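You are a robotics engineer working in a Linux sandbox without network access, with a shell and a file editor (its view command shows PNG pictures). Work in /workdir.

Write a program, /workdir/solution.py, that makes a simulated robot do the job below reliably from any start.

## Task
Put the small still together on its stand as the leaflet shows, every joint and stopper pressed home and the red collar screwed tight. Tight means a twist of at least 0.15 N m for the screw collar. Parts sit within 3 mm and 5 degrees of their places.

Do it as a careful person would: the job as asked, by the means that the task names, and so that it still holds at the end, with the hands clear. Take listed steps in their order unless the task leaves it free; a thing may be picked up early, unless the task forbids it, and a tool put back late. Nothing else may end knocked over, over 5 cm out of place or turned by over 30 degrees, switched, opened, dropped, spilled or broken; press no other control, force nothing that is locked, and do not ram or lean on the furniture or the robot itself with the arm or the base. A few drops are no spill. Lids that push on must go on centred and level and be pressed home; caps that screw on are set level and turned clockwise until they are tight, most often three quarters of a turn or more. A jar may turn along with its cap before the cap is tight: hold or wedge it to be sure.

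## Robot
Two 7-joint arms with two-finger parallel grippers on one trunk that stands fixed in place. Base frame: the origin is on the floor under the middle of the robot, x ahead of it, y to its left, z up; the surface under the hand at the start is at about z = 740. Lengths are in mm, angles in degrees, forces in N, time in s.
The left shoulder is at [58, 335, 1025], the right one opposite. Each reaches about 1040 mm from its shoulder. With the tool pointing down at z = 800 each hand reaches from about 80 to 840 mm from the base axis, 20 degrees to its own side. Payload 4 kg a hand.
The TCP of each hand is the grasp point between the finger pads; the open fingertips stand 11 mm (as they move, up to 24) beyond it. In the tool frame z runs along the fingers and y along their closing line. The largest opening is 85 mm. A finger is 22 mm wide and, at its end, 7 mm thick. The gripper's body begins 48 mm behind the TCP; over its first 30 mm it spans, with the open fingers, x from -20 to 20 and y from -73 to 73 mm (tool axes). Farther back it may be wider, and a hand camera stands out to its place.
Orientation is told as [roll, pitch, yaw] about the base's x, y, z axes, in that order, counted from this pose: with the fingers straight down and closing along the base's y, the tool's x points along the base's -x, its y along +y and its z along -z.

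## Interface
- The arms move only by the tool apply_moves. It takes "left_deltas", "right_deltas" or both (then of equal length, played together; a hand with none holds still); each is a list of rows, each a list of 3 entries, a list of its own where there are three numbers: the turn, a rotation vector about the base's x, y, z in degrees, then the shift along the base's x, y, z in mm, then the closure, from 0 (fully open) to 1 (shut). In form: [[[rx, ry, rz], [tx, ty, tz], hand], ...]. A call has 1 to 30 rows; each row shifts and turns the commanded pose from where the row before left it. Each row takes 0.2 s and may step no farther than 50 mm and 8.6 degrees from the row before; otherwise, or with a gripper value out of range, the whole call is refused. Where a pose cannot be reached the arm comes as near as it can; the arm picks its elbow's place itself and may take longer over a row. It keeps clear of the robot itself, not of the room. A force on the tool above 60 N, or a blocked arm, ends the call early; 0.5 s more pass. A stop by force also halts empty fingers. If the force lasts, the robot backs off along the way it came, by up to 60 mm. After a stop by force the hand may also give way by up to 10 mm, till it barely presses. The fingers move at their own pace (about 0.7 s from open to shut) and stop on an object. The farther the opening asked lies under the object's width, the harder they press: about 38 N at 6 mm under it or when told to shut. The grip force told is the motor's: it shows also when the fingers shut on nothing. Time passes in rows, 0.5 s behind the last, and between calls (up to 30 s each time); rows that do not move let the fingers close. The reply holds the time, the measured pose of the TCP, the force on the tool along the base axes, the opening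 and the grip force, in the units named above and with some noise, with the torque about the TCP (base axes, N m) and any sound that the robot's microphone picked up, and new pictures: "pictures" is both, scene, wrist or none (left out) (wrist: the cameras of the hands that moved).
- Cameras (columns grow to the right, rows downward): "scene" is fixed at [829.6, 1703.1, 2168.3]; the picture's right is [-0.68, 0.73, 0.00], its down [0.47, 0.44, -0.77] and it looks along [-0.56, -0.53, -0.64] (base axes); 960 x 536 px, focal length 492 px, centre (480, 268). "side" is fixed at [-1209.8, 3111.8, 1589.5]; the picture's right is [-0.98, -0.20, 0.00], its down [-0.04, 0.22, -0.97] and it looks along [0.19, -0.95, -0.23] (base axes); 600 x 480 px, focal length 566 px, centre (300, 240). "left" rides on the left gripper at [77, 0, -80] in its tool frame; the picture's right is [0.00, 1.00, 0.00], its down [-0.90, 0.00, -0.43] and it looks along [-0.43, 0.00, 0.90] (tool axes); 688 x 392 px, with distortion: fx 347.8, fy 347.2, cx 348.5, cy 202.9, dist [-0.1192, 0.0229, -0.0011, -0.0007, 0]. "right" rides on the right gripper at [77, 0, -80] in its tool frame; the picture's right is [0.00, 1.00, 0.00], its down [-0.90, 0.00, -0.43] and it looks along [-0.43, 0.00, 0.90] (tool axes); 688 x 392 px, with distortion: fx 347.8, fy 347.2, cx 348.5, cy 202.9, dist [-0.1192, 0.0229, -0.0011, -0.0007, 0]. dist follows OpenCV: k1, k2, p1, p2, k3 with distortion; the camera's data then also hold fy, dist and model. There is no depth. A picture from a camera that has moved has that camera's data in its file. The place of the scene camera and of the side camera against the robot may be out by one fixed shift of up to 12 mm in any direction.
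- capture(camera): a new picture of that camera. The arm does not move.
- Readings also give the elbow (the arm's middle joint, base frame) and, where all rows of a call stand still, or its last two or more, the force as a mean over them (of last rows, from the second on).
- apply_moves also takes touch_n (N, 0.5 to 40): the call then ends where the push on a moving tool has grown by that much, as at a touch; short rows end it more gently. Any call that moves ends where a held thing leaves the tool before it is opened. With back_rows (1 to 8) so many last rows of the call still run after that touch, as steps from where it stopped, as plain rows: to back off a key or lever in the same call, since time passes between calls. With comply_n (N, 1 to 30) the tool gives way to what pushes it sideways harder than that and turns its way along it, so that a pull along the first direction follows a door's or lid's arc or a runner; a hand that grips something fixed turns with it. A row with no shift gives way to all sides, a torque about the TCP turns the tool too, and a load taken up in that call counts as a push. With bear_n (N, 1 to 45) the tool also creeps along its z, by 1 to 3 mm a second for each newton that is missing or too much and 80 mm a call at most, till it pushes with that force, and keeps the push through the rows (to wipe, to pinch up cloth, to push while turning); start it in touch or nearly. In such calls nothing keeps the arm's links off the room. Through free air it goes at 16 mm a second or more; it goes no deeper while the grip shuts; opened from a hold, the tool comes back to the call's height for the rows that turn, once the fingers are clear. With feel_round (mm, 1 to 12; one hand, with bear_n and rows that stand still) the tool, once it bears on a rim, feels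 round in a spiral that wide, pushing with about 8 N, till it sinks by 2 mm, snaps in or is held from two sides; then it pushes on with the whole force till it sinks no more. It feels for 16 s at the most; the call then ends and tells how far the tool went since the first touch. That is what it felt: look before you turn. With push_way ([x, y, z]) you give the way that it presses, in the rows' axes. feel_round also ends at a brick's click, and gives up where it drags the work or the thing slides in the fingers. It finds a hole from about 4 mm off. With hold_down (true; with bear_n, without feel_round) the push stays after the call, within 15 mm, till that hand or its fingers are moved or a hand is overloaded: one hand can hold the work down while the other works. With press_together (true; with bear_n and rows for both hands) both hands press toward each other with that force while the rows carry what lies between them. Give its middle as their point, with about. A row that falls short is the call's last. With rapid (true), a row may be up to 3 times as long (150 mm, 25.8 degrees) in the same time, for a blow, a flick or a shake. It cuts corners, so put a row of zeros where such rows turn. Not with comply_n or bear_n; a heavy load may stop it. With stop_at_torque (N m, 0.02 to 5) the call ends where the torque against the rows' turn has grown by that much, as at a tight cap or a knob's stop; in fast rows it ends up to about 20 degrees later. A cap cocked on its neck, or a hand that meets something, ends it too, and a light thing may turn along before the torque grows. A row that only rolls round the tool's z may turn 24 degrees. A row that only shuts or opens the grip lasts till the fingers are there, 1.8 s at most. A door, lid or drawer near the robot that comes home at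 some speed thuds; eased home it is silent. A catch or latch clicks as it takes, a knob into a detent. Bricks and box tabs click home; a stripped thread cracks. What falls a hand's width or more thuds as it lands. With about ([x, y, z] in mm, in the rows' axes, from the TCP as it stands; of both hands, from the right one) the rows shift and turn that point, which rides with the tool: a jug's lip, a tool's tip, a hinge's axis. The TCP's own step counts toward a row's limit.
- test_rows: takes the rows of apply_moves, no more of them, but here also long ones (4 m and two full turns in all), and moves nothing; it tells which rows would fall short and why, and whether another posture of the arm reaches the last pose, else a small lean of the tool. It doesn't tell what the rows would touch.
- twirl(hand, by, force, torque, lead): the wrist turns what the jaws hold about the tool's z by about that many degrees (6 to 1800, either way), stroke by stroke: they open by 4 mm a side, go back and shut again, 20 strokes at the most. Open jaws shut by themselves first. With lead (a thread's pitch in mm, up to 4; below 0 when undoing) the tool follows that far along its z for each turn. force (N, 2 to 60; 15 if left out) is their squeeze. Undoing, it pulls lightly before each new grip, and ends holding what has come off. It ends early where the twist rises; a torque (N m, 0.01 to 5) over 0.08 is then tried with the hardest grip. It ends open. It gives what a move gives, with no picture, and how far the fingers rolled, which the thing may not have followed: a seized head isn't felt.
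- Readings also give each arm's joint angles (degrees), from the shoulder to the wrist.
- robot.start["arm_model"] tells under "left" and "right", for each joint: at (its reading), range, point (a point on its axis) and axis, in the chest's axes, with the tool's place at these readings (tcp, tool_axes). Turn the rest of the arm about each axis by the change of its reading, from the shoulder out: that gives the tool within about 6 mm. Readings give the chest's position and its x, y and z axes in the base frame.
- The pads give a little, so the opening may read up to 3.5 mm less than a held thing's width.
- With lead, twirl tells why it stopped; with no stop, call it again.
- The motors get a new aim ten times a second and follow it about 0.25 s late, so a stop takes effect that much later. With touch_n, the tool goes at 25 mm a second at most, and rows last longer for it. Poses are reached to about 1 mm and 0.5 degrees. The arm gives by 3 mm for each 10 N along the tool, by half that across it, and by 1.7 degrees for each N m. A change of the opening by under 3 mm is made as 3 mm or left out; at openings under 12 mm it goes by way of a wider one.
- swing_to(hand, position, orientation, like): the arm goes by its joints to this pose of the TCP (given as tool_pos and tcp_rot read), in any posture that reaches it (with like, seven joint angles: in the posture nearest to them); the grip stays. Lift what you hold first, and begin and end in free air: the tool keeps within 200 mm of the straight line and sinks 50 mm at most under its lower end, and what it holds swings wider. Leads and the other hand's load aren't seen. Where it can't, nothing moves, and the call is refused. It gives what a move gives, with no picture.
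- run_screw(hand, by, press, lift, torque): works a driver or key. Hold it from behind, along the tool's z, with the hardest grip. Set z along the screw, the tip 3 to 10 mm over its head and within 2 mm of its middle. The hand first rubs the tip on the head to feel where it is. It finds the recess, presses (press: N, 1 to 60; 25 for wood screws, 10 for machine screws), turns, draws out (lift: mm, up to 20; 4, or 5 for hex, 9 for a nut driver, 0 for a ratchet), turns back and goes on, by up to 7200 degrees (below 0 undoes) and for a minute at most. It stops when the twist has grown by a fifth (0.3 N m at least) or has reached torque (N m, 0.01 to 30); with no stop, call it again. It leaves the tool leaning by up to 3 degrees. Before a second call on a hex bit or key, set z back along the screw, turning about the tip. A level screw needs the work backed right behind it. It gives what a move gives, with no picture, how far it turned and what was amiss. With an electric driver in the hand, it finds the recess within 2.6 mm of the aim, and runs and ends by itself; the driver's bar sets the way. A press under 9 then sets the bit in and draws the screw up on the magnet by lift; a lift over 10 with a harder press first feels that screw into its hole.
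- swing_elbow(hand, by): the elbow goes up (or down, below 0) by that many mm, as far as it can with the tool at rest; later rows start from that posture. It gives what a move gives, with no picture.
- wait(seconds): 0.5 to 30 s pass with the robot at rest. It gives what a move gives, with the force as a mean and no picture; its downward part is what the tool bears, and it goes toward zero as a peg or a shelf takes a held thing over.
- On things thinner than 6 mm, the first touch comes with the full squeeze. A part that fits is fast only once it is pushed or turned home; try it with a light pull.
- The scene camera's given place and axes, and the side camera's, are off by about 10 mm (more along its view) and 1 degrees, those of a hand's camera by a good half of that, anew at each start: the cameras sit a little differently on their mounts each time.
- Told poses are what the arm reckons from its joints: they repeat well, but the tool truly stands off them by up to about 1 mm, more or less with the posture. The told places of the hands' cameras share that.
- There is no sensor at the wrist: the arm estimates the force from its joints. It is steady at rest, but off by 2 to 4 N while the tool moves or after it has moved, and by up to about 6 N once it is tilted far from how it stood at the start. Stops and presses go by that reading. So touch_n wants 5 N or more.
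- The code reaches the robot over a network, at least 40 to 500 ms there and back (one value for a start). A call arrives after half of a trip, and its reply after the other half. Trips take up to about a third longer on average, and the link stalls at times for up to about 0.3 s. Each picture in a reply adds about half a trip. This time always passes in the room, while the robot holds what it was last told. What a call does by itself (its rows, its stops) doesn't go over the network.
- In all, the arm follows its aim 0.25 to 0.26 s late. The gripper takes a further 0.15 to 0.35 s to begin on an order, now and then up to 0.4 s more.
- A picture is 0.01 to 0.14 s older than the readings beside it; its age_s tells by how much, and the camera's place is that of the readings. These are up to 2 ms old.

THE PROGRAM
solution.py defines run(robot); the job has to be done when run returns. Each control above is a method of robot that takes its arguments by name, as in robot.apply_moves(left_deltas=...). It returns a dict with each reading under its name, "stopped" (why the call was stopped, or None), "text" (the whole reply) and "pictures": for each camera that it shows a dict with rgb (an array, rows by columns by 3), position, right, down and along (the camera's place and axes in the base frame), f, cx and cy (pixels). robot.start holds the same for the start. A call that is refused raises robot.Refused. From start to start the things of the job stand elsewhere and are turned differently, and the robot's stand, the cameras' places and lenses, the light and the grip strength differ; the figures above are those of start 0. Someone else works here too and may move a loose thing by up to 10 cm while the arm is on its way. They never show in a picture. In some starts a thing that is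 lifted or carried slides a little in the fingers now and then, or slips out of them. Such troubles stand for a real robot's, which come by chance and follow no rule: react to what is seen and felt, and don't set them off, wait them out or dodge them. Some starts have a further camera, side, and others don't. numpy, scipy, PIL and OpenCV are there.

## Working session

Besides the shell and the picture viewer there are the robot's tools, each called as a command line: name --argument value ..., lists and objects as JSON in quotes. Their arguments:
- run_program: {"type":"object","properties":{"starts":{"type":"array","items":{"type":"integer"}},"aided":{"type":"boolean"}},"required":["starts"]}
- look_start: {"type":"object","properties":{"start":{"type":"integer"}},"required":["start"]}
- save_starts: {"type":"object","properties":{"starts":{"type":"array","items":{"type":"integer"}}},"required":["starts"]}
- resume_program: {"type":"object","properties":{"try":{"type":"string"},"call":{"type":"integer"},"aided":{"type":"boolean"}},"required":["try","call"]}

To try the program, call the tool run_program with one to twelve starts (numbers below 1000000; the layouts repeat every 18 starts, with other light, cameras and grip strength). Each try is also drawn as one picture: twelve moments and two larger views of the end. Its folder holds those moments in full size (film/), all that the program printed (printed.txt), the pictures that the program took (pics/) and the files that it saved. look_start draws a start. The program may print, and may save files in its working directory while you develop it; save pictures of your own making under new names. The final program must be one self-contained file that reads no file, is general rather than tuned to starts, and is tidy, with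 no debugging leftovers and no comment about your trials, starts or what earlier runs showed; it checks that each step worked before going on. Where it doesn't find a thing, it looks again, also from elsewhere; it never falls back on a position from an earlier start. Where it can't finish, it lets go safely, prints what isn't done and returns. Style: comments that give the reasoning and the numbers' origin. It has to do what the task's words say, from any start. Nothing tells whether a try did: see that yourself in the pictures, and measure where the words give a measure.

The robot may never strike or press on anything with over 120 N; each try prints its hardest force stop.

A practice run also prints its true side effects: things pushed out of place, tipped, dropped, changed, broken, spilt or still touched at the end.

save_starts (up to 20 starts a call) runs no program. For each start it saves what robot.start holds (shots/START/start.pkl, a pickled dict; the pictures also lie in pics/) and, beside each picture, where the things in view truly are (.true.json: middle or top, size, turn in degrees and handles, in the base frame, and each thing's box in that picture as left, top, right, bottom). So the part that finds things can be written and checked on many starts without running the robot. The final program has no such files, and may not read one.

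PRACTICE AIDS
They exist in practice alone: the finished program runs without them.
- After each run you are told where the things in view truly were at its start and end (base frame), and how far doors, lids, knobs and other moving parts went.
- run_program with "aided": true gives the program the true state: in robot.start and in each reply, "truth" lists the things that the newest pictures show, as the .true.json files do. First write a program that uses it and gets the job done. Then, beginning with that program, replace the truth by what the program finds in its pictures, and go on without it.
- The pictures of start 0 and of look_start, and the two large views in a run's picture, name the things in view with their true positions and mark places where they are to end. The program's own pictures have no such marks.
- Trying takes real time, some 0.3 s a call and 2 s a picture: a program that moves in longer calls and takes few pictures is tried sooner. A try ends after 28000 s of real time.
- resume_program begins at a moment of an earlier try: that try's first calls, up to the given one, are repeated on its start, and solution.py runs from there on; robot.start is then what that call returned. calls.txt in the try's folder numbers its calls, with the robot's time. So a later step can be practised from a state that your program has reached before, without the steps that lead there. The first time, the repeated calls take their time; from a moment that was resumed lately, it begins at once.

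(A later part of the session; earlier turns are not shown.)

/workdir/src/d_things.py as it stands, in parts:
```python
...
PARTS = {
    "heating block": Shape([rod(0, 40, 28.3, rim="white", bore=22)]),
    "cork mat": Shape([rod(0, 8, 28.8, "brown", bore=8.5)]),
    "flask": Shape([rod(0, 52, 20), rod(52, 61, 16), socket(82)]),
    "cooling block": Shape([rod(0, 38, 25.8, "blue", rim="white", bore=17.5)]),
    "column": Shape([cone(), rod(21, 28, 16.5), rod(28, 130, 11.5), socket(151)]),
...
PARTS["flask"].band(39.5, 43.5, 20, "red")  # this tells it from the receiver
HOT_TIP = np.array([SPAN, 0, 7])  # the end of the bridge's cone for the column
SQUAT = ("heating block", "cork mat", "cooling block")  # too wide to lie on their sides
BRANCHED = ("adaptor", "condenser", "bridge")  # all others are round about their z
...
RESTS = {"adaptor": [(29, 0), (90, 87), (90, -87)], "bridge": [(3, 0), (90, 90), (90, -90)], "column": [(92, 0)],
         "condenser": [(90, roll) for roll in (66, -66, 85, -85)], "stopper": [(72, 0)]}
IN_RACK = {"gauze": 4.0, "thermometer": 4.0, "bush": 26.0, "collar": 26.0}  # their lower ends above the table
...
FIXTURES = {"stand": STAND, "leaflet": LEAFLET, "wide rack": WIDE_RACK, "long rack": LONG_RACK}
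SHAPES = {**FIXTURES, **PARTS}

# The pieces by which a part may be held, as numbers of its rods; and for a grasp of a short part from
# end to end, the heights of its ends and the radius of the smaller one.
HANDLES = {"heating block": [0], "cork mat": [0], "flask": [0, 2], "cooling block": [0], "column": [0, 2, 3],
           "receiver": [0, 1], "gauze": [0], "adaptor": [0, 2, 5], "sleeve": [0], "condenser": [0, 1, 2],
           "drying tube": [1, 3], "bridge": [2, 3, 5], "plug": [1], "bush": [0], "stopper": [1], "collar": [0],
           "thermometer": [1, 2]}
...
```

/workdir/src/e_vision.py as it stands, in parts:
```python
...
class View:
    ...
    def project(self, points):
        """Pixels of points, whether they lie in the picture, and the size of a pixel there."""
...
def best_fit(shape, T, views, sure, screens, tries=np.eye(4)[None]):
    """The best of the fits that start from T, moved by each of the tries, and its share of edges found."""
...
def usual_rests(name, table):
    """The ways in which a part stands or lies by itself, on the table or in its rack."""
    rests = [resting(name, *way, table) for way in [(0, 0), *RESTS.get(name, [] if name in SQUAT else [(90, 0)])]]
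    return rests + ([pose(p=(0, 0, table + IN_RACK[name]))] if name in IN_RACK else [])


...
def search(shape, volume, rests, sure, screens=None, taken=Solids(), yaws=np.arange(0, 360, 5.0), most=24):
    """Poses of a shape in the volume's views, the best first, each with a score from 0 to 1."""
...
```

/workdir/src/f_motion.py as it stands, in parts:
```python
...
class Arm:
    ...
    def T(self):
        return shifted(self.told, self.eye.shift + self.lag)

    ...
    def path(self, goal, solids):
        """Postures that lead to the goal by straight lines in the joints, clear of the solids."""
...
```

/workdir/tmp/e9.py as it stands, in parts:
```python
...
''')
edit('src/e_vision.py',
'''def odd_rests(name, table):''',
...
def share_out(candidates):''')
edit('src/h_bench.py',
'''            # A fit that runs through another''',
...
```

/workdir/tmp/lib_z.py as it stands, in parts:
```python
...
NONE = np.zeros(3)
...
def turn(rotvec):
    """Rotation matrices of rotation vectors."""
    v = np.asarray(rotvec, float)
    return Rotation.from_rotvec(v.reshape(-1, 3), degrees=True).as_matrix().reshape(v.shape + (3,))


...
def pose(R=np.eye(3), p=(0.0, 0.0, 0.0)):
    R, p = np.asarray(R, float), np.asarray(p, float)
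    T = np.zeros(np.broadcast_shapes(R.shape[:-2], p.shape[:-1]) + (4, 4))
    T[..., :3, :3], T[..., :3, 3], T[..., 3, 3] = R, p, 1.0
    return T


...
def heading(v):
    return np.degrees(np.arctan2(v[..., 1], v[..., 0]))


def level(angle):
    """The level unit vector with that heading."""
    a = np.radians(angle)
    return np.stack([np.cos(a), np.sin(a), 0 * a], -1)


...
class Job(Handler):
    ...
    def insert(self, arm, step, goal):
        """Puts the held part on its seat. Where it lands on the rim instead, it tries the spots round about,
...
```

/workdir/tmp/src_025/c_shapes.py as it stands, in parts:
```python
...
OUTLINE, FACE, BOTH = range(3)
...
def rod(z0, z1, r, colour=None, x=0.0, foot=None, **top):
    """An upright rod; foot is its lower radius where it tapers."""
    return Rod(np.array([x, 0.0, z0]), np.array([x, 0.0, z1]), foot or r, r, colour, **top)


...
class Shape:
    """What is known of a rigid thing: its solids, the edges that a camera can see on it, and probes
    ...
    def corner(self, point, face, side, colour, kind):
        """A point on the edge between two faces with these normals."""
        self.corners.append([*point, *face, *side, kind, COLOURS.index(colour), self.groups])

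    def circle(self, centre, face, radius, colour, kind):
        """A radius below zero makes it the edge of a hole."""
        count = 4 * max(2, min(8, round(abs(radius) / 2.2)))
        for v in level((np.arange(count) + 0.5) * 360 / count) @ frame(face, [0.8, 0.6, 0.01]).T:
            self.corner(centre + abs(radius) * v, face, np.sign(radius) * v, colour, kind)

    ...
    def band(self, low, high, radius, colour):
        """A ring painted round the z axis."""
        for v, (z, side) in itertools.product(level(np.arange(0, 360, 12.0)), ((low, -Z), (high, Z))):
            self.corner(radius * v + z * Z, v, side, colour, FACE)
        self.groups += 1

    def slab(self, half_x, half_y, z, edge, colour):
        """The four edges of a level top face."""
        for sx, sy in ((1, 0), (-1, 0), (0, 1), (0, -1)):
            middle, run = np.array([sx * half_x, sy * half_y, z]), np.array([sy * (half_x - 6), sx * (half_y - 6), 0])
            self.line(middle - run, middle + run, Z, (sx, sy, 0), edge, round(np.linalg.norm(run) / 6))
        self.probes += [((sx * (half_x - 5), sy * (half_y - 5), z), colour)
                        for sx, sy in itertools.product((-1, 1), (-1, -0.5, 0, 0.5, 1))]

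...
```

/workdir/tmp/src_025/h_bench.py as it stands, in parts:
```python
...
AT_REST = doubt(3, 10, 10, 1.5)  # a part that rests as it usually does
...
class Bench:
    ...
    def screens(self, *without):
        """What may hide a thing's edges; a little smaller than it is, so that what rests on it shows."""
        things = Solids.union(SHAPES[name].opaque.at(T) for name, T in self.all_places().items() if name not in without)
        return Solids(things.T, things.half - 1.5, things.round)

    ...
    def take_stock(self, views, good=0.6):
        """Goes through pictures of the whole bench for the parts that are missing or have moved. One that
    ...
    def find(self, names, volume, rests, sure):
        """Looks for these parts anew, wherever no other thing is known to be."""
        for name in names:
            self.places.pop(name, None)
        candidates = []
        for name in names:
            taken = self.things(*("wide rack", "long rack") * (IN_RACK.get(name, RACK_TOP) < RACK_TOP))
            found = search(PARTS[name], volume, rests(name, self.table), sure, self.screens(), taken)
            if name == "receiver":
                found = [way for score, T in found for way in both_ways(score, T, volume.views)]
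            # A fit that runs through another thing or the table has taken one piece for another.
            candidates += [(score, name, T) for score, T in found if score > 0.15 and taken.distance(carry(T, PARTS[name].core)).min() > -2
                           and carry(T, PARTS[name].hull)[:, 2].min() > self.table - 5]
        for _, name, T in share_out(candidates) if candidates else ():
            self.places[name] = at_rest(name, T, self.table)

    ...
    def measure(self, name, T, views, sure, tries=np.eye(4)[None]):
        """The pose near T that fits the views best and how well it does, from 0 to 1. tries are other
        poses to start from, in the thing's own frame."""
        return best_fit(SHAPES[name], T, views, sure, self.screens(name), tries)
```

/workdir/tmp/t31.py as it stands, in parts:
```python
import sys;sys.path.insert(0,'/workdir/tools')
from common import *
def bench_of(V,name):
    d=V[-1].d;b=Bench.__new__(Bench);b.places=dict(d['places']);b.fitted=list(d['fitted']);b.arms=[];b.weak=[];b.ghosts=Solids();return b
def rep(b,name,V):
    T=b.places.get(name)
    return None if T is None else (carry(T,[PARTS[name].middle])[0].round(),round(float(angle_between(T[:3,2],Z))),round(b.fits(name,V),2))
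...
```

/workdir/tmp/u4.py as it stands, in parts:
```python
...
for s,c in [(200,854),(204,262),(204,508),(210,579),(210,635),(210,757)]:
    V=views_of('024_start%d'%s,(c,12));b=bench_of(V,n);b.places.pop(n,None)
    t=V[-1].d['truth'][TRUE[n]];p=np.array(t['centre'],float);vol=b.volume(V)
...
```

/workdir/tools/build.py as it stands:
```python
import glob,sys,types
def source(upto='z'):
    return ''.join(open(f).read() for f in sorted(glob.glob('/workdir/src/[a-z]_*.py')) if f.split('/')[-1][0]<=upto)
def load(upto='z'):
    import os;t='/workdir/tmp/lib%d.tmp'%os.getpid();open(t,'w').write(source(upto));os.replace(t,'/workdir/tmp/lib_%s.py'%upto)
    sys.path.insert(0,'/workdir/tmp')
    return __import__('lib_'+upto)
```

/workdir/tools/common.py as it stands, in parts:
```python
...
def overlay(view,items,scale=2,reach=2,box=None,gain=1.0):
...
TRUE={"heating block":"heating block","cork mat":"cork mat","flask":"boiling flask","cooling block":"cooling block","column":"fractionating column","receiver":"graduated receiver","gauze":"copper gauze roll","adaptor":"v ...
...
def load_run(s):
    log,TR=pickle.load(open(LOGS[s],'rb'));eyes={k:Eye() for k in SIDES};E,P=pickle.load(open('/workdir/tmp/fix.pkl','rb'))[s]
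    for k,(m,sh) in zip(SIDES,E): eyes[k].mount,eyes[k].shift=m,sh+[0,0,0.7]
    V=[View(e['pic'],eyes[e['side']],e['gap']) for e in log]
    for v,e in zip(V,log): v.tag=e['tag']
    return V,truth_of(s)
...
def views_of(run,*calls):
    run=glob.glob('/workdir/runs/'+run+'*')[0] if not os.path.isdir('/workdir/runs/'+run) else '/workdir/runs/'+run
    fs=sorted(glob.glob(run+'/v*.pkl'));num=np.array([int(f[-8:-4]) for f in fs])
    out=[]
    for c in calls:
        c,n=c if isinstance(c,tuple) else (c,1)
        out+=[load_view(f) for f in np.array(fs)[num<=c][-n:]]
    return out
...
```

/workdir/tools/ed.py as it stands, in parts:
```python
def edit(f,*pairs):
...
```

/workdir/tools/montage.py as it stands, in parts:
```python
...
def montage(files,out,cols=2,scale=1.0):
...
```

```bash
cd /workdir; PYTHONPATH=tools python - <<'E'
from ed import edit
edit('src/d_things.py','''HOT_TIP = np.array''','''for _name, _radius in (("heating block", 28.3), ("cooling block", 25.8)):
    PARTS[_name].underside(_radius, 8.5)
# Of the metal block on its side, only what faces up is bright: the upper half and the lower walls of both holes.
LYING_BLOCK = Shape([rod(0, 40, 28.3)])
LYING_BLOCK.band(0, 40, 28.3, "white")
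for _v in level(np.arange(-30, 31, 12.0)):
    LYING_BLOCK.corner(22 * _v + 40 * Z, Z, -_v, "black", FACE)
    LYING_BLOCK.corner(8.5 * _v, -Z, -_v, "black", FACE)
    LYING_BLOCK.probes += [(z * Z - 28.3 * _v, "white" if 0 < z < 40 else "not white") for z in (-8, 4, 20, 36, 48)]
LYING_BLOCK.groups += 1
HOT_TIP = np.array''','''SQUAT = ("heating block", "cork mat", "cooling block")  # too wide to lie on their sides''','''SQUAT = ("heating block", "cork mat", "cooling block")  # they go over a peg''',
'''"stopper": [(72, 0)]}''','''"stopper": [(72, 0)], "cork mat": []}''',
'''SHAPES = {**FIXTURES, **PARTS}
''','''SHAPES = {**FIXTURES, **PARTS}


def seen_as(name, T):
    return LYING_BLOCK if name == "heating block" and abs(T[2, 2]) < 0.3 else SHAPES[name]

''')
edit('src/c_shapes.py','''    def slab(self''','''    def underside(self, radius, hole):
        """A flat lower end with a hole in it, as part of the last group."""
        self.groups -= 1
        for r in (radius, -hole):
            self.circle(NONE, -Z, r, "white", FACE)
        self.groups += 1

    def slab(self''')
edit('src/e_vision.py','''RESTS.get(name, [] if name in SQUAT else [(90, 0)])''','''RESTS.get(name, [(90, 0)])''')
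edit('src/h_bench.py','''            found = search(PARTS[name], volume, rests(name, self.table), sure, self.screens(), taken)
''','''            found, ways = [], rests(name, self.table)
            for shape in {seen_as(name, rest) for rest in ways}:
                found += search(shape, volume, [rest for rest in ways if seen_as(name, rest) is shape], sure, self.screens(), taken)
''','''        return best_fit(SHAPES[name], T, views, sure, self.screens(name), tries)''','''        return best_fit(seen_as(name, T), T, views, sure, self.screens(name), tries)''')
E
grep -n 'SQUAT' src/*.py | cut -c1-200
cat > tmp/u12.py <<'E'
import sys;sys.path.insert(0,'/workdir/tools');sys.path.insert(0,'/workdir/tmp')
from common import *
from t31 import bench_of,rep
H,C='heating block','cooling block'
cases=[(200,854,866,H),(204,262,273,H),(204,508,519,H),(210,579,590,H),(210,635,644,H),(203,577,599,H),(213,866,878,C),(203,316,327,C),(203,374,0,C),(203,520,0,H),(204,215,0,H),(209,673,0,C)]
ims=[]
for s,c,c2,n in cases[int(sys.argv[1])::2]:
    V=views_of('024_start%d'%s,(c,12));b=bench_of(V,n);b.places.pop(n,None);b.inspect=lambda n:b.weak.append(n);b.missing=lambda:{n};b.loose=lambda:[]
    t=V[-1].d['truth'][TRUE[n]];b.take_stock(V);T=b.places.get(n)
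    print(s,c,n,t['centre'],t['tilt'],t['yaw'],rep(b,n,V),T is not None and round(heading(T[:3,2])),b.weak,end=' ')
    if c2 and T is not None:
        W=views_of('024_start%d'%s,(c2,3));F=T@pose(turn([180,0,0]),(0,0,2*PARTS[n].middle[2]))
        print('close',b.measure(n,T,W,AT_REST)[1].round(2),'flipped',b.measure(n,F,W,AT_REST)[1].round(2),b.measure(n,F,V,AT_REST)[1].round(2),end='')
        v=min(V,key=lambda v:np.linalg.norm(v.project(T[:3,3])[0]-(348,100)))
        ims+=[overlay(v,[(seen_as(n,T),T)],3,box=(t['centre'],50,300)) for v in W+[v]]
    print()
montage(ims,'tmp/m%s.png'%sys.argv[1],4)
E
timeout 400 python tmp/u12.py 0 & timeout 400 python tmp/u12.py 1; wait; python -c "
import cv2,numpy as np
cv2.imwrite('tmp/m.png',cv2.resize(np.vstack([cv2.imread('tmp/m0.png'),cv2.imread('tmp/m1.png')]),None,fx=0.75,fy=0.75))"
```

```text
src/d_things.py:51:SQUAT = ("heating block", "cork mat", "cooling block")  # they go over a peg
src/i_job.py:450:            away = np.multiply.outer((0, 8, 16) if name in SQUAT else (0,), unit(R[:, :, 2] * (1, 1, 0)) + Z / 4)
src/i_job.py:538:            if T is None and name in (*SQUAT, "gauze", "collar"):
src/i_job.py:540:            if T is not None and (angle_between(T[:3, 2], Z) > 15 or name in SQUAT and np.linalg.norm((T - self.places[name])[:2, 3]) > 5):
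200 854 heating block [414.0, 445.0, 768.0] 90 -95.0 (array([413., 445., 768.]), 90, np.float64(0.56)) -6 ['heating block'] close 0.56 flipped 0.7 0.57
204 508 heating block [463.0, 74.0, 768.0] 91 79.0 (array([464.,  73., 768.]), 90, np.float64(0.71)) 171 [] close 0.75 flipped 0.61 0.7
210 635 heating block [554.0, 298.0, 769.0] 90 114.0 (array([553., 298., 768.]), 90, np.float64(0.72)) 24 [] close 0.67 flipped 0.58 0.64
213 866 cooling block [713.0, -569.0, 759.0] 180 -10.0 (array([ 713., -569.,  759.]), 0, np.float64(0.55)) -67 ['cooling block'] close 0.47 flipped 0.74 0.85
203 374 cooling block [548.0, 26.0, 787.0] 90 16.0 (array([549.,  26., 788.]), 91, np.float64(0.65)) -74 [] 
204 215 heating block [421.0, 108.0, 760.0] 0 -116.0 (array([421., 108., 760.]), 0, np.float64(0.75)) 179 [] 
204 262 heating block [481.0, 68.0, 769.0] 90 84.0 (array([482.,  68., 768.]), 90, np.float64(0.75)) 174 [] close 0.63 flipped 0.57 0.74
210 579 heating block [554.0, 298.0, 769.0] 90 114.0 (array([554., 298., 768.]), 90, np.float64(0.7)) 24 [] close 0.67 flipped 0.59 0.63
203 577 heating block [426.0, 91.0, 760.0] 180 -155.0 (array([427.,  91., 760.]), 0, np.float64(0.47)) -62 ['heating block'] close 0.43 flipped 0.74 0.81
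203 316 cooling block [396.0, 92.0, 759.0] 180 93.0 (array([397.,  93., 758.]), 180, np.float64(0.81)) 126 [] close 0.72 flipped 0.46 0.5
203 520 heating block [514.0, 62.0, 760.0] 0 -56.0 (array([516.,  62., 760.]), 0, np.float64(0.71)) 120 [] 
209 673 cooling block [568.0, -146.0, 781.0] 1 -17.0 (array([ 567., -146.,  781.]), 1, np.float64(0.69)) -115 [] 
```

View /workdir/tmp/m.png

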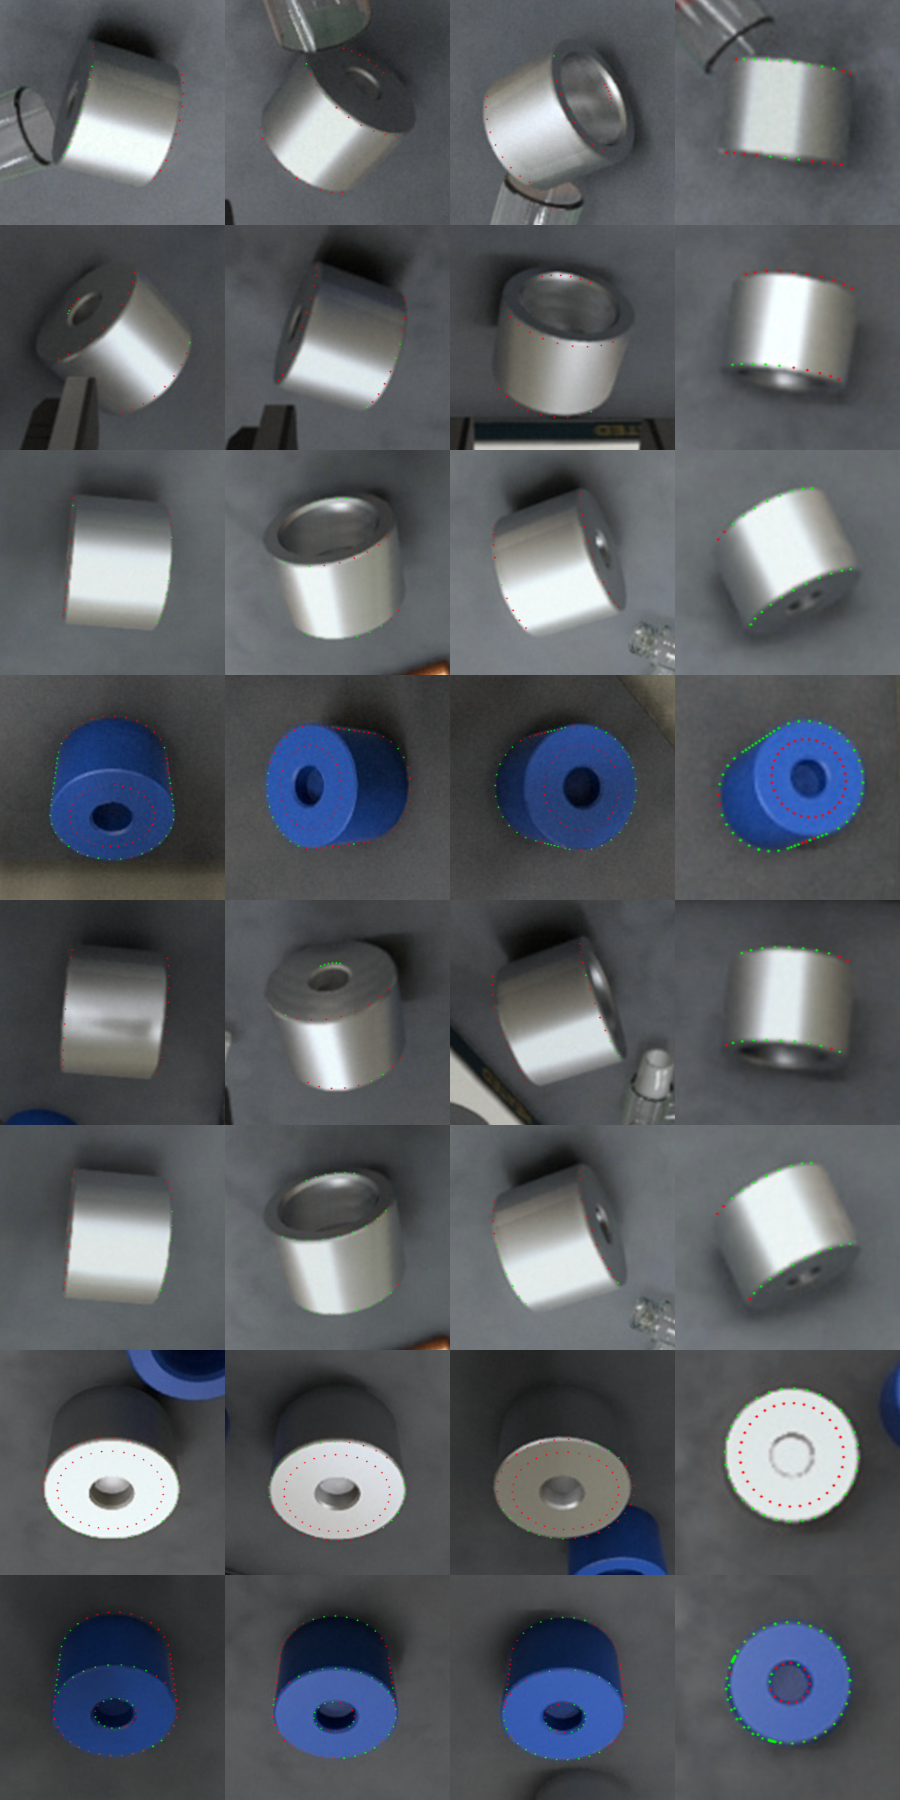

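```bash
cd /workdir && wc -l src/*.py && diff -r src tmp/src_025 | head -200
```

```text
    86 src/a_head.py
    91 src/b_kin.py
   195 src/c_shapes.py
   179 src/d_things.py
   399 src/e_vision.py
   298 src/f_motion.py
   207 src/g_plan.py
   276 src/h_bench.py
   699 src/i_job.py
  2430 total
diff -r src/c_shapes.py tmp/src_025/c_shapes.py
156,162d155
<     def underside(self, radius, hole):
<         """A flat lower end with a hole in it, as part of the last group."""
<         self.groups -= 1
<         for r in (radius, -hole):
<             self.circle(NONE, -Z, r, "white", FACE)
<         self.groups += 1
< 
diff -r src/d_things.py tmp/src_025/d_things.py
40,49d39
< for _name, _radius in (("heating block", 28.3), ("cooling block", 25.8)):
<     PARTS[_name].underside(_radius, 8.5)
< # Of the metal block on its side, only what faces up is bright: the upper half and the lower walls of both holes.
< LYING_BLOCK = Shape([rod(0, 40, 28.3)])
< LYING_BLOCK.band(0, 40, 28.3, "white")
< for _v in level(np.arange(-30, 31, 12.0)):
<     LYING_BLOCK.corner(22 * _v + 40 * Z, Z, -_v, "black", FACE)
<     LYING_BLOCK.corner(8.5 * _v, -Z, -_v, "black", FACE)
<     LYING_BLOCK.probes += [(z * Z - 28.3 * _v, "white" if 0 < z < 40 else "not white") for z in (-8, 4, 20, 36, 48)]
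< LYING_BLOCK.groups += 1
51c41
< SQUAT = ("heating block", "cork mat", "cooling block")  # they go over a peg
---
> SQUAT = ("heating block", "cork mat", "cooling block")  # too wide to lie on their sides
55c45
<          "condenser": [(90, roll) for roll in (66, -66, 85, -85)], "stopper": [(72, 0)], "cork mat": []}
---
>          "condenser": [(90, roll) for roll in (66, -66, 85, -85)], "stopper": [(72, 0)]}
90,94d79
< 
< def seen_as(name, T):
<     return LYING_BLOCK if name == "heating block" and abs(T[2, 2]) < 0.3 else SHAPES[name]
< 
< 
149c134
< CAMERA = pose(frame([-0.4305, 0, 0.9026], Y), [77, 0, -80])  # a hand's camera, as the task gives it
---
> CAMERA = pose(frame([-0.4305, 0, 0.9026], Y), [77, 0, -80])  # the told place of a hand's camera
diff -r src/e_vision.py tmp/src_025/e_vision.py
5,8d4
< def told_camera(picture):
<     return pose(frame(picture["along"], picture["right"]), picture["position"])
< 
< 
12c8
<     def __init__(self, picture, told_mount, eye, gap):
---
>     def __init__(self, picture, eye, gap):
15c11
<         self.told = told_camera(picture) @ inverse(told_mount)
---
>         self.told = pose(frame(picture["along"], picture["right"]), picture["position"]) @ inverse(CAMERA)
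320c316
<     rests = [resting(name, *way, table) for way in [(0, 0), *RESTS.get(name, [(90, 0)])]]
---
>     rests = [resting(name, *way, table) for way in [(0, 0), *RESTS.get(name, [] if name in SQUAT else [(90, 0)])]]
diff -r src/f_motion.py tmp/src_025/f_motion.py
69,71d68
<         # The told mount may differ from the task's figure; less than 2 or 3 mm of that is the readings' own error.
<         apart = (inverse(self.told @ CAMERA) @ told_camera(robot.start["pictures"][side]))[:3, 3]
<         self.told_mount = CAMERA @ pose(p=apart * (np.abs(apart) > (3, 3, 2)))
108c105
<         view = View(self.call("capture", camera=self.side)["pictures"][self.side], self.told_mount, self.eye, self.gap)
---
>         view = View(self.call("capture", camera=self.side)["pictures"][self.side], self.eye, self.gap)
diff -r src/h_bench.py tmp/src_025/h_bench.py
201,203c201
<             found, ways = [], rests(name, self.table)
<             for shape in {seen_as(name, rest) for rest in ways}:
<                 found += search(shape, volume, [rest for rest in ways if seen_as(name, rest) is shape], sure, self.screens(), taken)
---
>             found = search(PARTS[name], volume, rests(name, self.table), sure, self.screens(), taken)
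276c274
<         return best_fit(seen_as(name, T), T, views, sure, self.screens(name), tries)
---
>         return best_fit(SHAPES[name], T, views, sure, self.screens(name), tries)
```

```bash
cd /workdir && cat src/h_bench.py
```

```text
# ---------------------------------------------------------------- knowing what is where

AT_REST = doubt(3, 10, 10, 1.5)  # a part that rests as it usually does
ASKEW = doubt(10, 10, 10, 6)  # one that leans on something or lies on top of it
UNMOVED = doubt(0.5, 1, 0.5, 0.5)
MAST = Solids.box((-160, -110, 0), (60, 110, 1700))


def room_round(stand):
    """The bench with the walls ahead and on the right and the next table on the left. The stand is bolted
    to the bench's middle; these distances from it are measured."""
    boxes = [((-800, -612, -700), (447, 602, 0)), ((-900, -900, -700), (700, -612, 1500)),
             ((447, -900, -700), (700, 900, 1500)), ((-900, 602, -700), (700, 1200, 60))]
    return Solids.union([*(Solids.box(stand + low, stand + high) for low, high in boxes), MAST])


def at_rest(name, T, table):
    """The usual rest that T is near to, at T's place and heading; or T itself if there is none."""
    middle = PARTS[name].middle
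    for rest in usual_rests(name, table):
        if name not in BRANCHED:
            # A round part is rolled about its axis till the same side is up.
            rest = rest @ spin(heading(rest[2, :3]) - heading(T[2, :3]))
        off = angle_between(rest[2, :3], T[2, :3])
        if off < 4.5 and abs((carry(T, [middle]) - carry(rest, [middle]))[0, 2]) < 2.5:
            R = turn(off * unit(np.cross(T[:3, :3] @ rest[2, :3], Z))) @ T[:3, :3]
            return pose(R, np.append(carry(T, [middle])[0, :2], carry(rest, [middle])[0, 2]) - R @ middle)
    return T


class Bench:
    """The two arms and what they know of the things before them."""

    def __init__(self, robot):
        self.arms = [Arm(robot, side) for side in SIDES]
        self.arms[0].other, self.arms[1].other = self.arms[::-1]
        self.places, self.fitted = {}, []
        # Till the stand is found, all that the parts, the leaflet or the wall might take up is avoided.
        self.room = Solids.union([Solids.box((200, -700, 0), (1100, 700, TABLE + 160)), MAST,
                                  Solids.box((880, -330, 0), (1100, 330, TABLE + 270)),
                                  Solids.box((-300, -900, 0), (1100, -490, 2000))])

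    @property
    def table(self):
        return self.places["stand"][2, 3]

    def loose(self):
        """The parts that are known to lie about."""
        return [name for name in PARTS if name in self.places and name not in self.fitted]

    def missing(self):
        return PARTS.keys() - self.places.keys()

    def all_places(self):
        """The places of the things that stand and of those that are held."""
        return {**self.places, **{arm.holds: arm.T @ arm.grip for arm in self.arms if arm.holds}}

    def things(self, *without):
        return Solids.union(SHAPES[name].solids.at(T) for name, T in self.places.items() if name not in without)

    def world(self, arm, *without):
        """All that this arm has to keep clear of."""
        return Solids.union([self.room, self.things(*without), arm.other.solids(), arm.other.claim])

    def screens(self, *without):
        """What may hide a thing's edges; a little smaller than it is, so that what rests on it shows."""
        things = Solids.union(SHAPES[name].opaque.at(T) for name, T in self.all_places().items() if name not in without)
        return Solids(things.T, things.half - 1.5, things.round)

    def view(self, arm):
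        view, other = arm.view(), arm.other
        view.other_arm = other.solids(other.holds)
        return view

    def go(self, arm, way, make_room=True):
        """Brings an arm to the first of these poses, in a posture from which it can go through them all,
        and has the other arm make room for that."""
        way, other = np.reshape(way, (-1, 4, 4)), arm.other
        q, cost = arm.reach(way[None], Solids.union([self.room, self.things()]))
        if not np.isfinite(cost[0]):
            raise NoWay(f"the {arm.side} arm can't reach its place")
        arm.claim = arm.sweep(q[0], way[[0, len(way) // 2, -1]])
        if make_room:
            other.claim = Solids()
            if other.room(other.q, arm.claim) < 40:
                self.park(other)
        try:
            arm.travel(q[0], way[0], self.world(arm))
        except NoWay:
            if not make_room:
                raise
            self.park(other)
            arm.travel(q[0], way[0], self.world(arm))

    def park(self, arm, make_room=True):
        """Takes an arm out of the way, high up on its own side."""
        spots = np.array([(340, 370, 1100), (200, 440, 1130), (520, 430, 1200), (120, 470, 1300)]) * (1, arm.sign, 1)
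        T = pose(turn(np.outer(np.arange(0, 360, 45.0), Z))[:, None] @ turn([[0, 0, 0], [0, -30, 0], [0, -20, 0], [0, -70, 0]]) @ TOOL_DOWN, spots)
        T, world = T.reshape(-1, 4, 4), Solids.union([self.room, self.things(), arm.other.solids()])
        q, cost = arm.reach(T[:, None], world)
        cost += np.abs(q - arm.q).max(1) / 40 + np.arange(len(T)) % 4 / 2 + (40 - arm.room(q, world)) / 2
        cost += (40 - arm.room(q, arm.other.claim)) / 2
        try:
            if np.abs(q[np.argmin(cost)] - arm.q).max() > 10:
                arm.travel(q[np.argmin(cost)], T[np.argmin(cost)], world)
        except NoWay:
            if not make_room:
                raise
            self.park(arm.other, False)
            self.park(arm, False)

    def overlook(self, spots):
        """Pictures straight down on these spots from 410 mm, or from higher up where the still is in the way."""
        views = []
        for arm in self.arms:
            self.park(arm.other)
            for x, y in (spot for spot in spots if (spot[1] > 0) == (arm.sign > 0)):
                high = [pose(frame(-Z, -Y), (x, y, TABLE + up)) @ inverse(arm.eye.mount) for up in (410, 480, 550)]
                for T in (T for T in high if room_for(arm.balls(), T, self.world(arm)) > 15):
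                    with contextlib.suppress(NoWay):
                        self.go(arm, T)
                        views.append(self.view(arm))
                        break
        return views

    def survey(self):
        """Pictures of the whole bench; each spot shows in two or more."""
        return self.overlook([(x, side * y) for side in (1, -1)
                              for x, y in ((380, 130), (610, 130), (820, 150), (820, 370), (610, 370), (380, 370))])

    def volume(self, views, low=None, high=None, sought=None):
        """Sorts the views' pixels by colour, leaving out those where a known thing shows that colour."""
        stand = self.places["stand"][:3, 3]
        for view in views:
            view.classify(Solids.box(stand + (-320, -603, -40), stand + (440, 600, -2)),
                          Solids.union([STAND.solids.at(self.places["stand"]), Solids.box(stand + (215, -215, 0), stand + (420, 215, 260))]))
            for name in self.places.keys() - {sought}:
                own = {"stand": ("white", "black"), "leaflet": COLOURS}.get(name, {colour for _, colour in SHAPES[name].probes})
                view.unknown[view.cover(SHAPES[name].opaque.at(self.places[name]))] |= sum(1 << i for i, c in enumerate(COLOURS) if c in own)
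            # A highlight makes copper as pale as wood, so brown counts for it where no brown thing is known.
            view.classes |= ((view.classes & ~view.unknown) >> COLOURS.index("brown") & 1) << COLOURS.index("copper")
        return Volume(views, stand[:2] - (320, 605) if low is None else low, stand[:2] + (445, 605) if high is None else high)

    def get_to_know(self):
        """Finds out how the cameras sit and where the fixtures and the parts are."""
        fingers, self.places = [], {}
        for arm in self.arms:
            self.park(arm)
            arm.eye = Eye()
            for gap in (OPEN, 50, 17, OPEN):
                arm.set_gap(gap)
                fingers.append(arm.view())
            if rough_mount(fingers[-4:]) < 0.3:
                raise Trouble(f"the {arm.side} camera doesn't show its fingers")
        calibrate(fingers, [])
        views = self.survey()
        for view in views:
            view.classify(Solids.box((330, -480, TABLE - 40), (980, 500, TABLE - 2)), Solids.box((760, -310, TABLE), (1100, 330, TABLE + 260)))
        volume = Volume(views, (300, -400), (760, 400))
        for name, shape in FIXTURES.items():
            found = search(shape, volume, [pose(p=(0, 0, TABLE + 4.5 * (name == "leaflet")))], doubt(0.02, 5, 10, 3),
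                           yaws=np.arange(-20, 21, 2.0))
            if not found:
                raise Trouble(f"the {name} wasn't found")
            self.places[name] = found[0][1]
            volume = self.volume(views)
        self.places = dict(zip(FIXTURES, calibrate(fingers + views, [(FIXTURES[name], self.places[name]) for name in FIXTURES])))
        self.room = room_round(self.places["stand"][:3, 3])
        self.take_stock(views, 0.35)

    def fits(self, name, views):
        """How well a part shows at its place, from 0 to 1. One that is there reaches 0.6 to 0.9."""
        return self.measure(name, self.places[name], views, UNMOVED)[1] if name in self.places else 0.0

    def take_stock(self, views, good=0.6):
        """Goes through pictures of the whole bench for the parts that are missing or have moved. One that
        fits less than good in its usual rests may have fallen, and is sought in all others too."""
        for name in self.loose():
            if self.fits(name, views) < 0.45:
                del self.places[name]
        sought, volume = [name for name in PARTS if name in self.missing()], self.volume(views)
        self.find(sought, volume, usual_rests, AT_REST)
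        for name in sorted(sought, key=lambda name: -self.fits(name, views)):
            # With the other parts known, the search isn't led astray by them.
            if self.fits(name, views) < 0.6:
                self.find([name], volume, usual_rests, AT_REST)
            if self.fits(name, views) < good:
                self.find_askew(name, volume)
            if 0 < self.fits(name, views) < 0.6:
                self.inspect(name)

    def find(self, names, volume, rests, sure):
        """Looks for these parts anew, wherever no other thing is known to be."""
        for name in names:
            self.places.pop(name, None)
        candidates = []
        for name in names:
            taken = self.things(*("wide rack", "long rack") * (IN_RACK.get(name, RACK_TOP) < RACK_TOP))
            found, ways = [], rests(name, self.table)
            for shape in {seen_as(name, rest) for rest in ways}:
                found += search(shape, volume, [rest for rest in ways if seen_as(name, rest) is shape], sure, self.screens(), taken)
            if name == "receiver":
                found = [way for score, T in found for way in both_ways(score, T, volume.views)]
            # A fit that runs through another thing or the table has taken one piece for another.
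            candidates += [(score, name, T) for score, T in found if score > 0.15 and taken.distance(carry(T, PARTS[name].core)).min() > -2
                           and carry(T, PARTS[name].hull)[:, 2].min() > self.table - 5]
        for _, name, T in share_out(candidates) if candidates else ():
            self.places[name] = at_rest(name, T, self.table)

    def find_askew(self, name, volume):
        """Tries the other rests of a part, and takes one that fits clearly better than the place it has."""
        for rests in (raised_rests, odd_rests):
            T, score = self.places.get(name), self.fits(name, volume.views)
            self.find([name], volume, rests, ASKEW)
            if T is not None and self.fits(name, volume.views) < score + 0.05:
                self.places[name] = T

    def inspect(self, name):
        """Looks closely for a part within 100 mm of where it was last seen."""
        middle = carry(self.places[name], [PARTS[name].middle])[0]
        arm = self.arms[int(middle[1] < 0)]
        self.park(arm.other)
        views = self.look(arm, middle + 100 * level(np.arange(0, 360, 90.0)), 3, name, lowest=50)
        volume = self.volume(views, middle[:2] - 190, middle[:2] + 190, name)
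        unmoved, score = self.measure(name, self.places[name], views, AT_REST)
        self.find([name], volume, usual_rests, AT_REST)
        if self.fits(name, views) < 0.55:
            self.find_askew(name, volume)
        if self.fits(name, views) < score - 0.1:
            self.places[name] = at_rest(name, unmoved, self.table)
        if self.fits(name, views) < 0.35:
            self.places.pop(name, None)

    def look(self, arm, points, count, *about, lowest=25):
        """Close pictures of these points on the things named in about, from well different sides."""
        points, views = np.asarray(points, float), []
        middle = (points.min(0) + points.max(0)) / 2
        size = np.linalg.norm(points - middle, axis=1).max()
        bearing, rise, far, roll = (a.ravel() for a in np.meshgrid(
            np.arange(0, 360, 15.0), (lowest, lowest + 15, lowest + 30), max(175, 2.3 * size) * np.array([1, 1.25, 1.55]), (0, 90, 180, 270.0)))
        out = np.cos(np.radians(rise))[:, None] * level(bearing) + np.sin(np.radians(rise))[:, None] * Z
        cameras = pose(frame(-out, np.cross(Z, out)), middle + far[:, None] * out) @ spin(roll)
        tools, world, arm.claim = cameras @ inverse(arm.eye.mount), self.world(arm), Solids()
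        # Rays go to a ring round each point; white behind a point makes frosted glass hard to see.
        ends = (points[:, None] + 9 * level(np.arange(0, 360, 60.0))).reshape(-1, 3)
        eyes = cameras[:, None, :3, 3]
        hidden = Solids.union([self.things(*about), arm.other.solids(*about)]).cross(ends + 12 * unit(eyes - ends), eyes)
        # The things in question hide each other too, where they stand far apart like the two towers.
        own = Solids.union(SHAPES[name].solids.at(T) for name, T in self.all_places().items() if name in about)
        hidden = (hidden | own.cross(ends + 70 * unit(eyes - ends), eyes, grow=4)).mean(1)
        white = Solids.union(FIXTURES[name].solids.at(self.places[name]) for name in ("stand", "leaflet"))
        cost = 8 * hidden + 3 * white.cross(ends, ends + 900 * unit(ends - eyes)).mean(1) + far / 60 + (rise - lowest) / 40
        # The hand stays off the table as far as it can, since a loose part may have been moved.
        room, height = room_for(arm.balls(), tools, world, 45), room_for(arm.balls(), tools, self.room, 100)
        cost += np.where(room > 22, arm.strain(tools) + (45 - room) / 20 + (100 - height) / 30, np.inf)
        while len(views) < count and np.isfinite(cost.min()):
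            near = np.linalg.norm(tools[:, :3, 3] - arm.T[:3, 3], axis=1) / 500
            best = np.argsort(cost + near)[:min(12, np.isfinite(cost).sum())]
            q, strain = arm.reach(tools[best, None], world)
            cost[best] += np.maximum(0, strain - arm.strain(tools[best]))
            k = np.argmin((cost + near)[best] + np.abs(q - arm.q).max(1) / 150)
            if cost[best[k]] < cost.min() + 1.5:
                with contextlib.suppress(NoWay):
                    arm.travel(q[k], tools[best[k]], Solids.union([self.room, self.things(), arm.other.solids()]))
                    views.append(self.view(arm))
                    # The next line of sight should cross this one at 60 to 120 degrees.
                    cost += np.maximum(0, np.abs(out @ out[best[k]]) - 0.5) * 14
                cost[best[k]] = np.inf
        return views

    def measure(self, name, T, views, sure, tries=np.eye(4)[None]):
        """The pose near T that fits the views best and how well it does, from 0 to 1. tries are other
        poses to start from, in the thing's own frame."""
        return best_fit(seen_as(name, T), T, views, sure, self.screens(name), tries)
```

```bash
cd /workdir && cat tmp/u12.py; cat tools/final.py; cat tmp/t31.py | head -60
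```

```text
import sys;sys.path.insert(0,'/workdir/tools');sys.path.insert(0,'/workdir/tmp')
from common import *
from t31 import bench_of,rep
H,C='heating block','cooling block'
cases=[(200,854,866,H),(204,262,273,H),(204,508,519,H),(210,579,590,H),(210,635,644,H),(203,577,599,H),(213,866,878,C),(203,316,327,C),(203,374,0,C),(203,520,0,H),(204,215,0,H),(209,673,0,C)]
ims=[]
for s,c,c2,n in cases[int(sys.argv[1])::2]:
    V=views_of('024_start%d'%s,(c,12));b=bench_of(V,n);b.places.pop(n,None);b.inspect=lambda n:b.weak.append(n);b.missing=lambda:{n};b.loose=lambda:[]
    t=V[-1].d['truth'][TRUE[n]];b.take_stock(V);T=b.places.get(n)
    print(s,c,n,t['centre'],t['tilt'],t['yaw'],rep(b,n,V),T is not None and round(heading(T[:3,2])),b.weak,end=' ')
    if c2 and T is not None:
        W=views_of('024_start%d'%s,(c2,3));F=T@pose(turn([180,0,0]),(0,0,2*PARTS[n].middle[2]))
        print('close',b.measure(n,T,W,AT_REST)[1].round(2),'flipped',b.measure(n,F,W,AT_REST)[1].round(2),b.measure(n,F,V,AT_REST)[1].round(2),end='')
        v=min(V,key=lambda v:np.linalg.norm(v.project(T[:3,3])[0]-(348,100)))
        ims+=[overlay(v,[(seen_as(n,T),T)],3,box=(t['centre'],50,300)) for v in W+[v]]
    print()
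montage(ims,'tmp/m%s.png'%sys.argv[1],4)
"Writes solution.py without the practice log."
import sys,re,ast;sys.path.insert(0,'/workdir/tools')
import build
src=build.source('z');lines=src.split('\n');drop=set()
for n in ast.walk(ast.parse(src)):
    if isinstance(n,ast.Expr) and isinstance(n.value,ast.Call) and getattr(n.value.func,'id','')=='say': drop|=set(range(n.lineno-1,n.end_lineno))
lines=[l for i,l in enumerate(lines) if i not in drop];src='\n'.join(lines)
for n in ast.walk(ast.parse(src)):
    if isinstance(n,ast.ExceptHandler) and n.name and not any(isinstance(m,ast.Name) and m.id==n.name for b in n.body for m in ast.walk(b)):
        lines[n.lineno-1]=lines[n.lineno-1].replace(' as '+n.name,'')
src=re.sub(r'\n{4,}','\n\n\n','\n'.join(lines))
assert not re.search(r'\bsay\(|\bTRUTH\b|\boff\(',src)
compile(src,'solution.py','exec');open('/workdir/solution.py','w').write(src);print(len(src.split('\n')),'lines; longest',max(map(len,src.split('\n'))))
import sys;sys.path.insert(0,'/workdir/tools')
from common import *
def bench_of(V,name):
    d=V[-1].d;b=Bench.__new__(Bench);b.places=dict(d['places']);b.fitted=list(d['fitted']);b.arms=[];b.weak=[];b.ghosts=Solids();return b
def rep(b,name,V):
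    T=b.places.get(name)
    return None if T is None else (carry(T,[PARTS[name].middle])[0].round(),round(float(angle_between(T[:3,2],Z))),round(b.fits(name,V),2))
if __name__=='__main__':
  name='receiver'
  for c in (297,357,418):
    A=views_of('023_start118',(c,15));V,W=A[:12],A[12:]
    b=bench_of(V,name);b.inspect=lambda n:b.weak.append(n);b.places.pop(name,None);b.take_stock(V);print('survey',rep(b,name,V),b.weak)
    del b.inspect;b.arms=[None,None];b.all_places=lambda:b.places;b.park=lambda a:None;b.look=lambda *a,**k:W
    b.arms=[type('A',(),{'other':None})]*2
    T=b.places[name];print(' unmoved',b.measure(name,T,W,AT_REST)[1],b.measure(name,T,W,ASKEW)[1])
    b.inspect(name);print(' inspect',rep(b,name,W))
    if c==297 and name in b.places:
        montage([overlay(v,[(PARTS[name],b.places[name]),(PARTS[name],T)],2) for v in W],'tmp/m.png',2)
    if name in b.places:
        T=b.places[name];F=T@pose(turn([180,0,0]),(0,0,114));print('  flipped',b.measure(name,F,W,ASKEW)[1],b.measure(name,F,V,ASKEW)[1],'true',b.measure(name,T,W,ASKEW)[1],b.measure(name,T,V,ASKEW)[1])
        print('  ways',[round(s,2) for s,_ in both_ways(1,T,W)],[round(s,2) for s,_ in both_ways(1,T,V)])
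```

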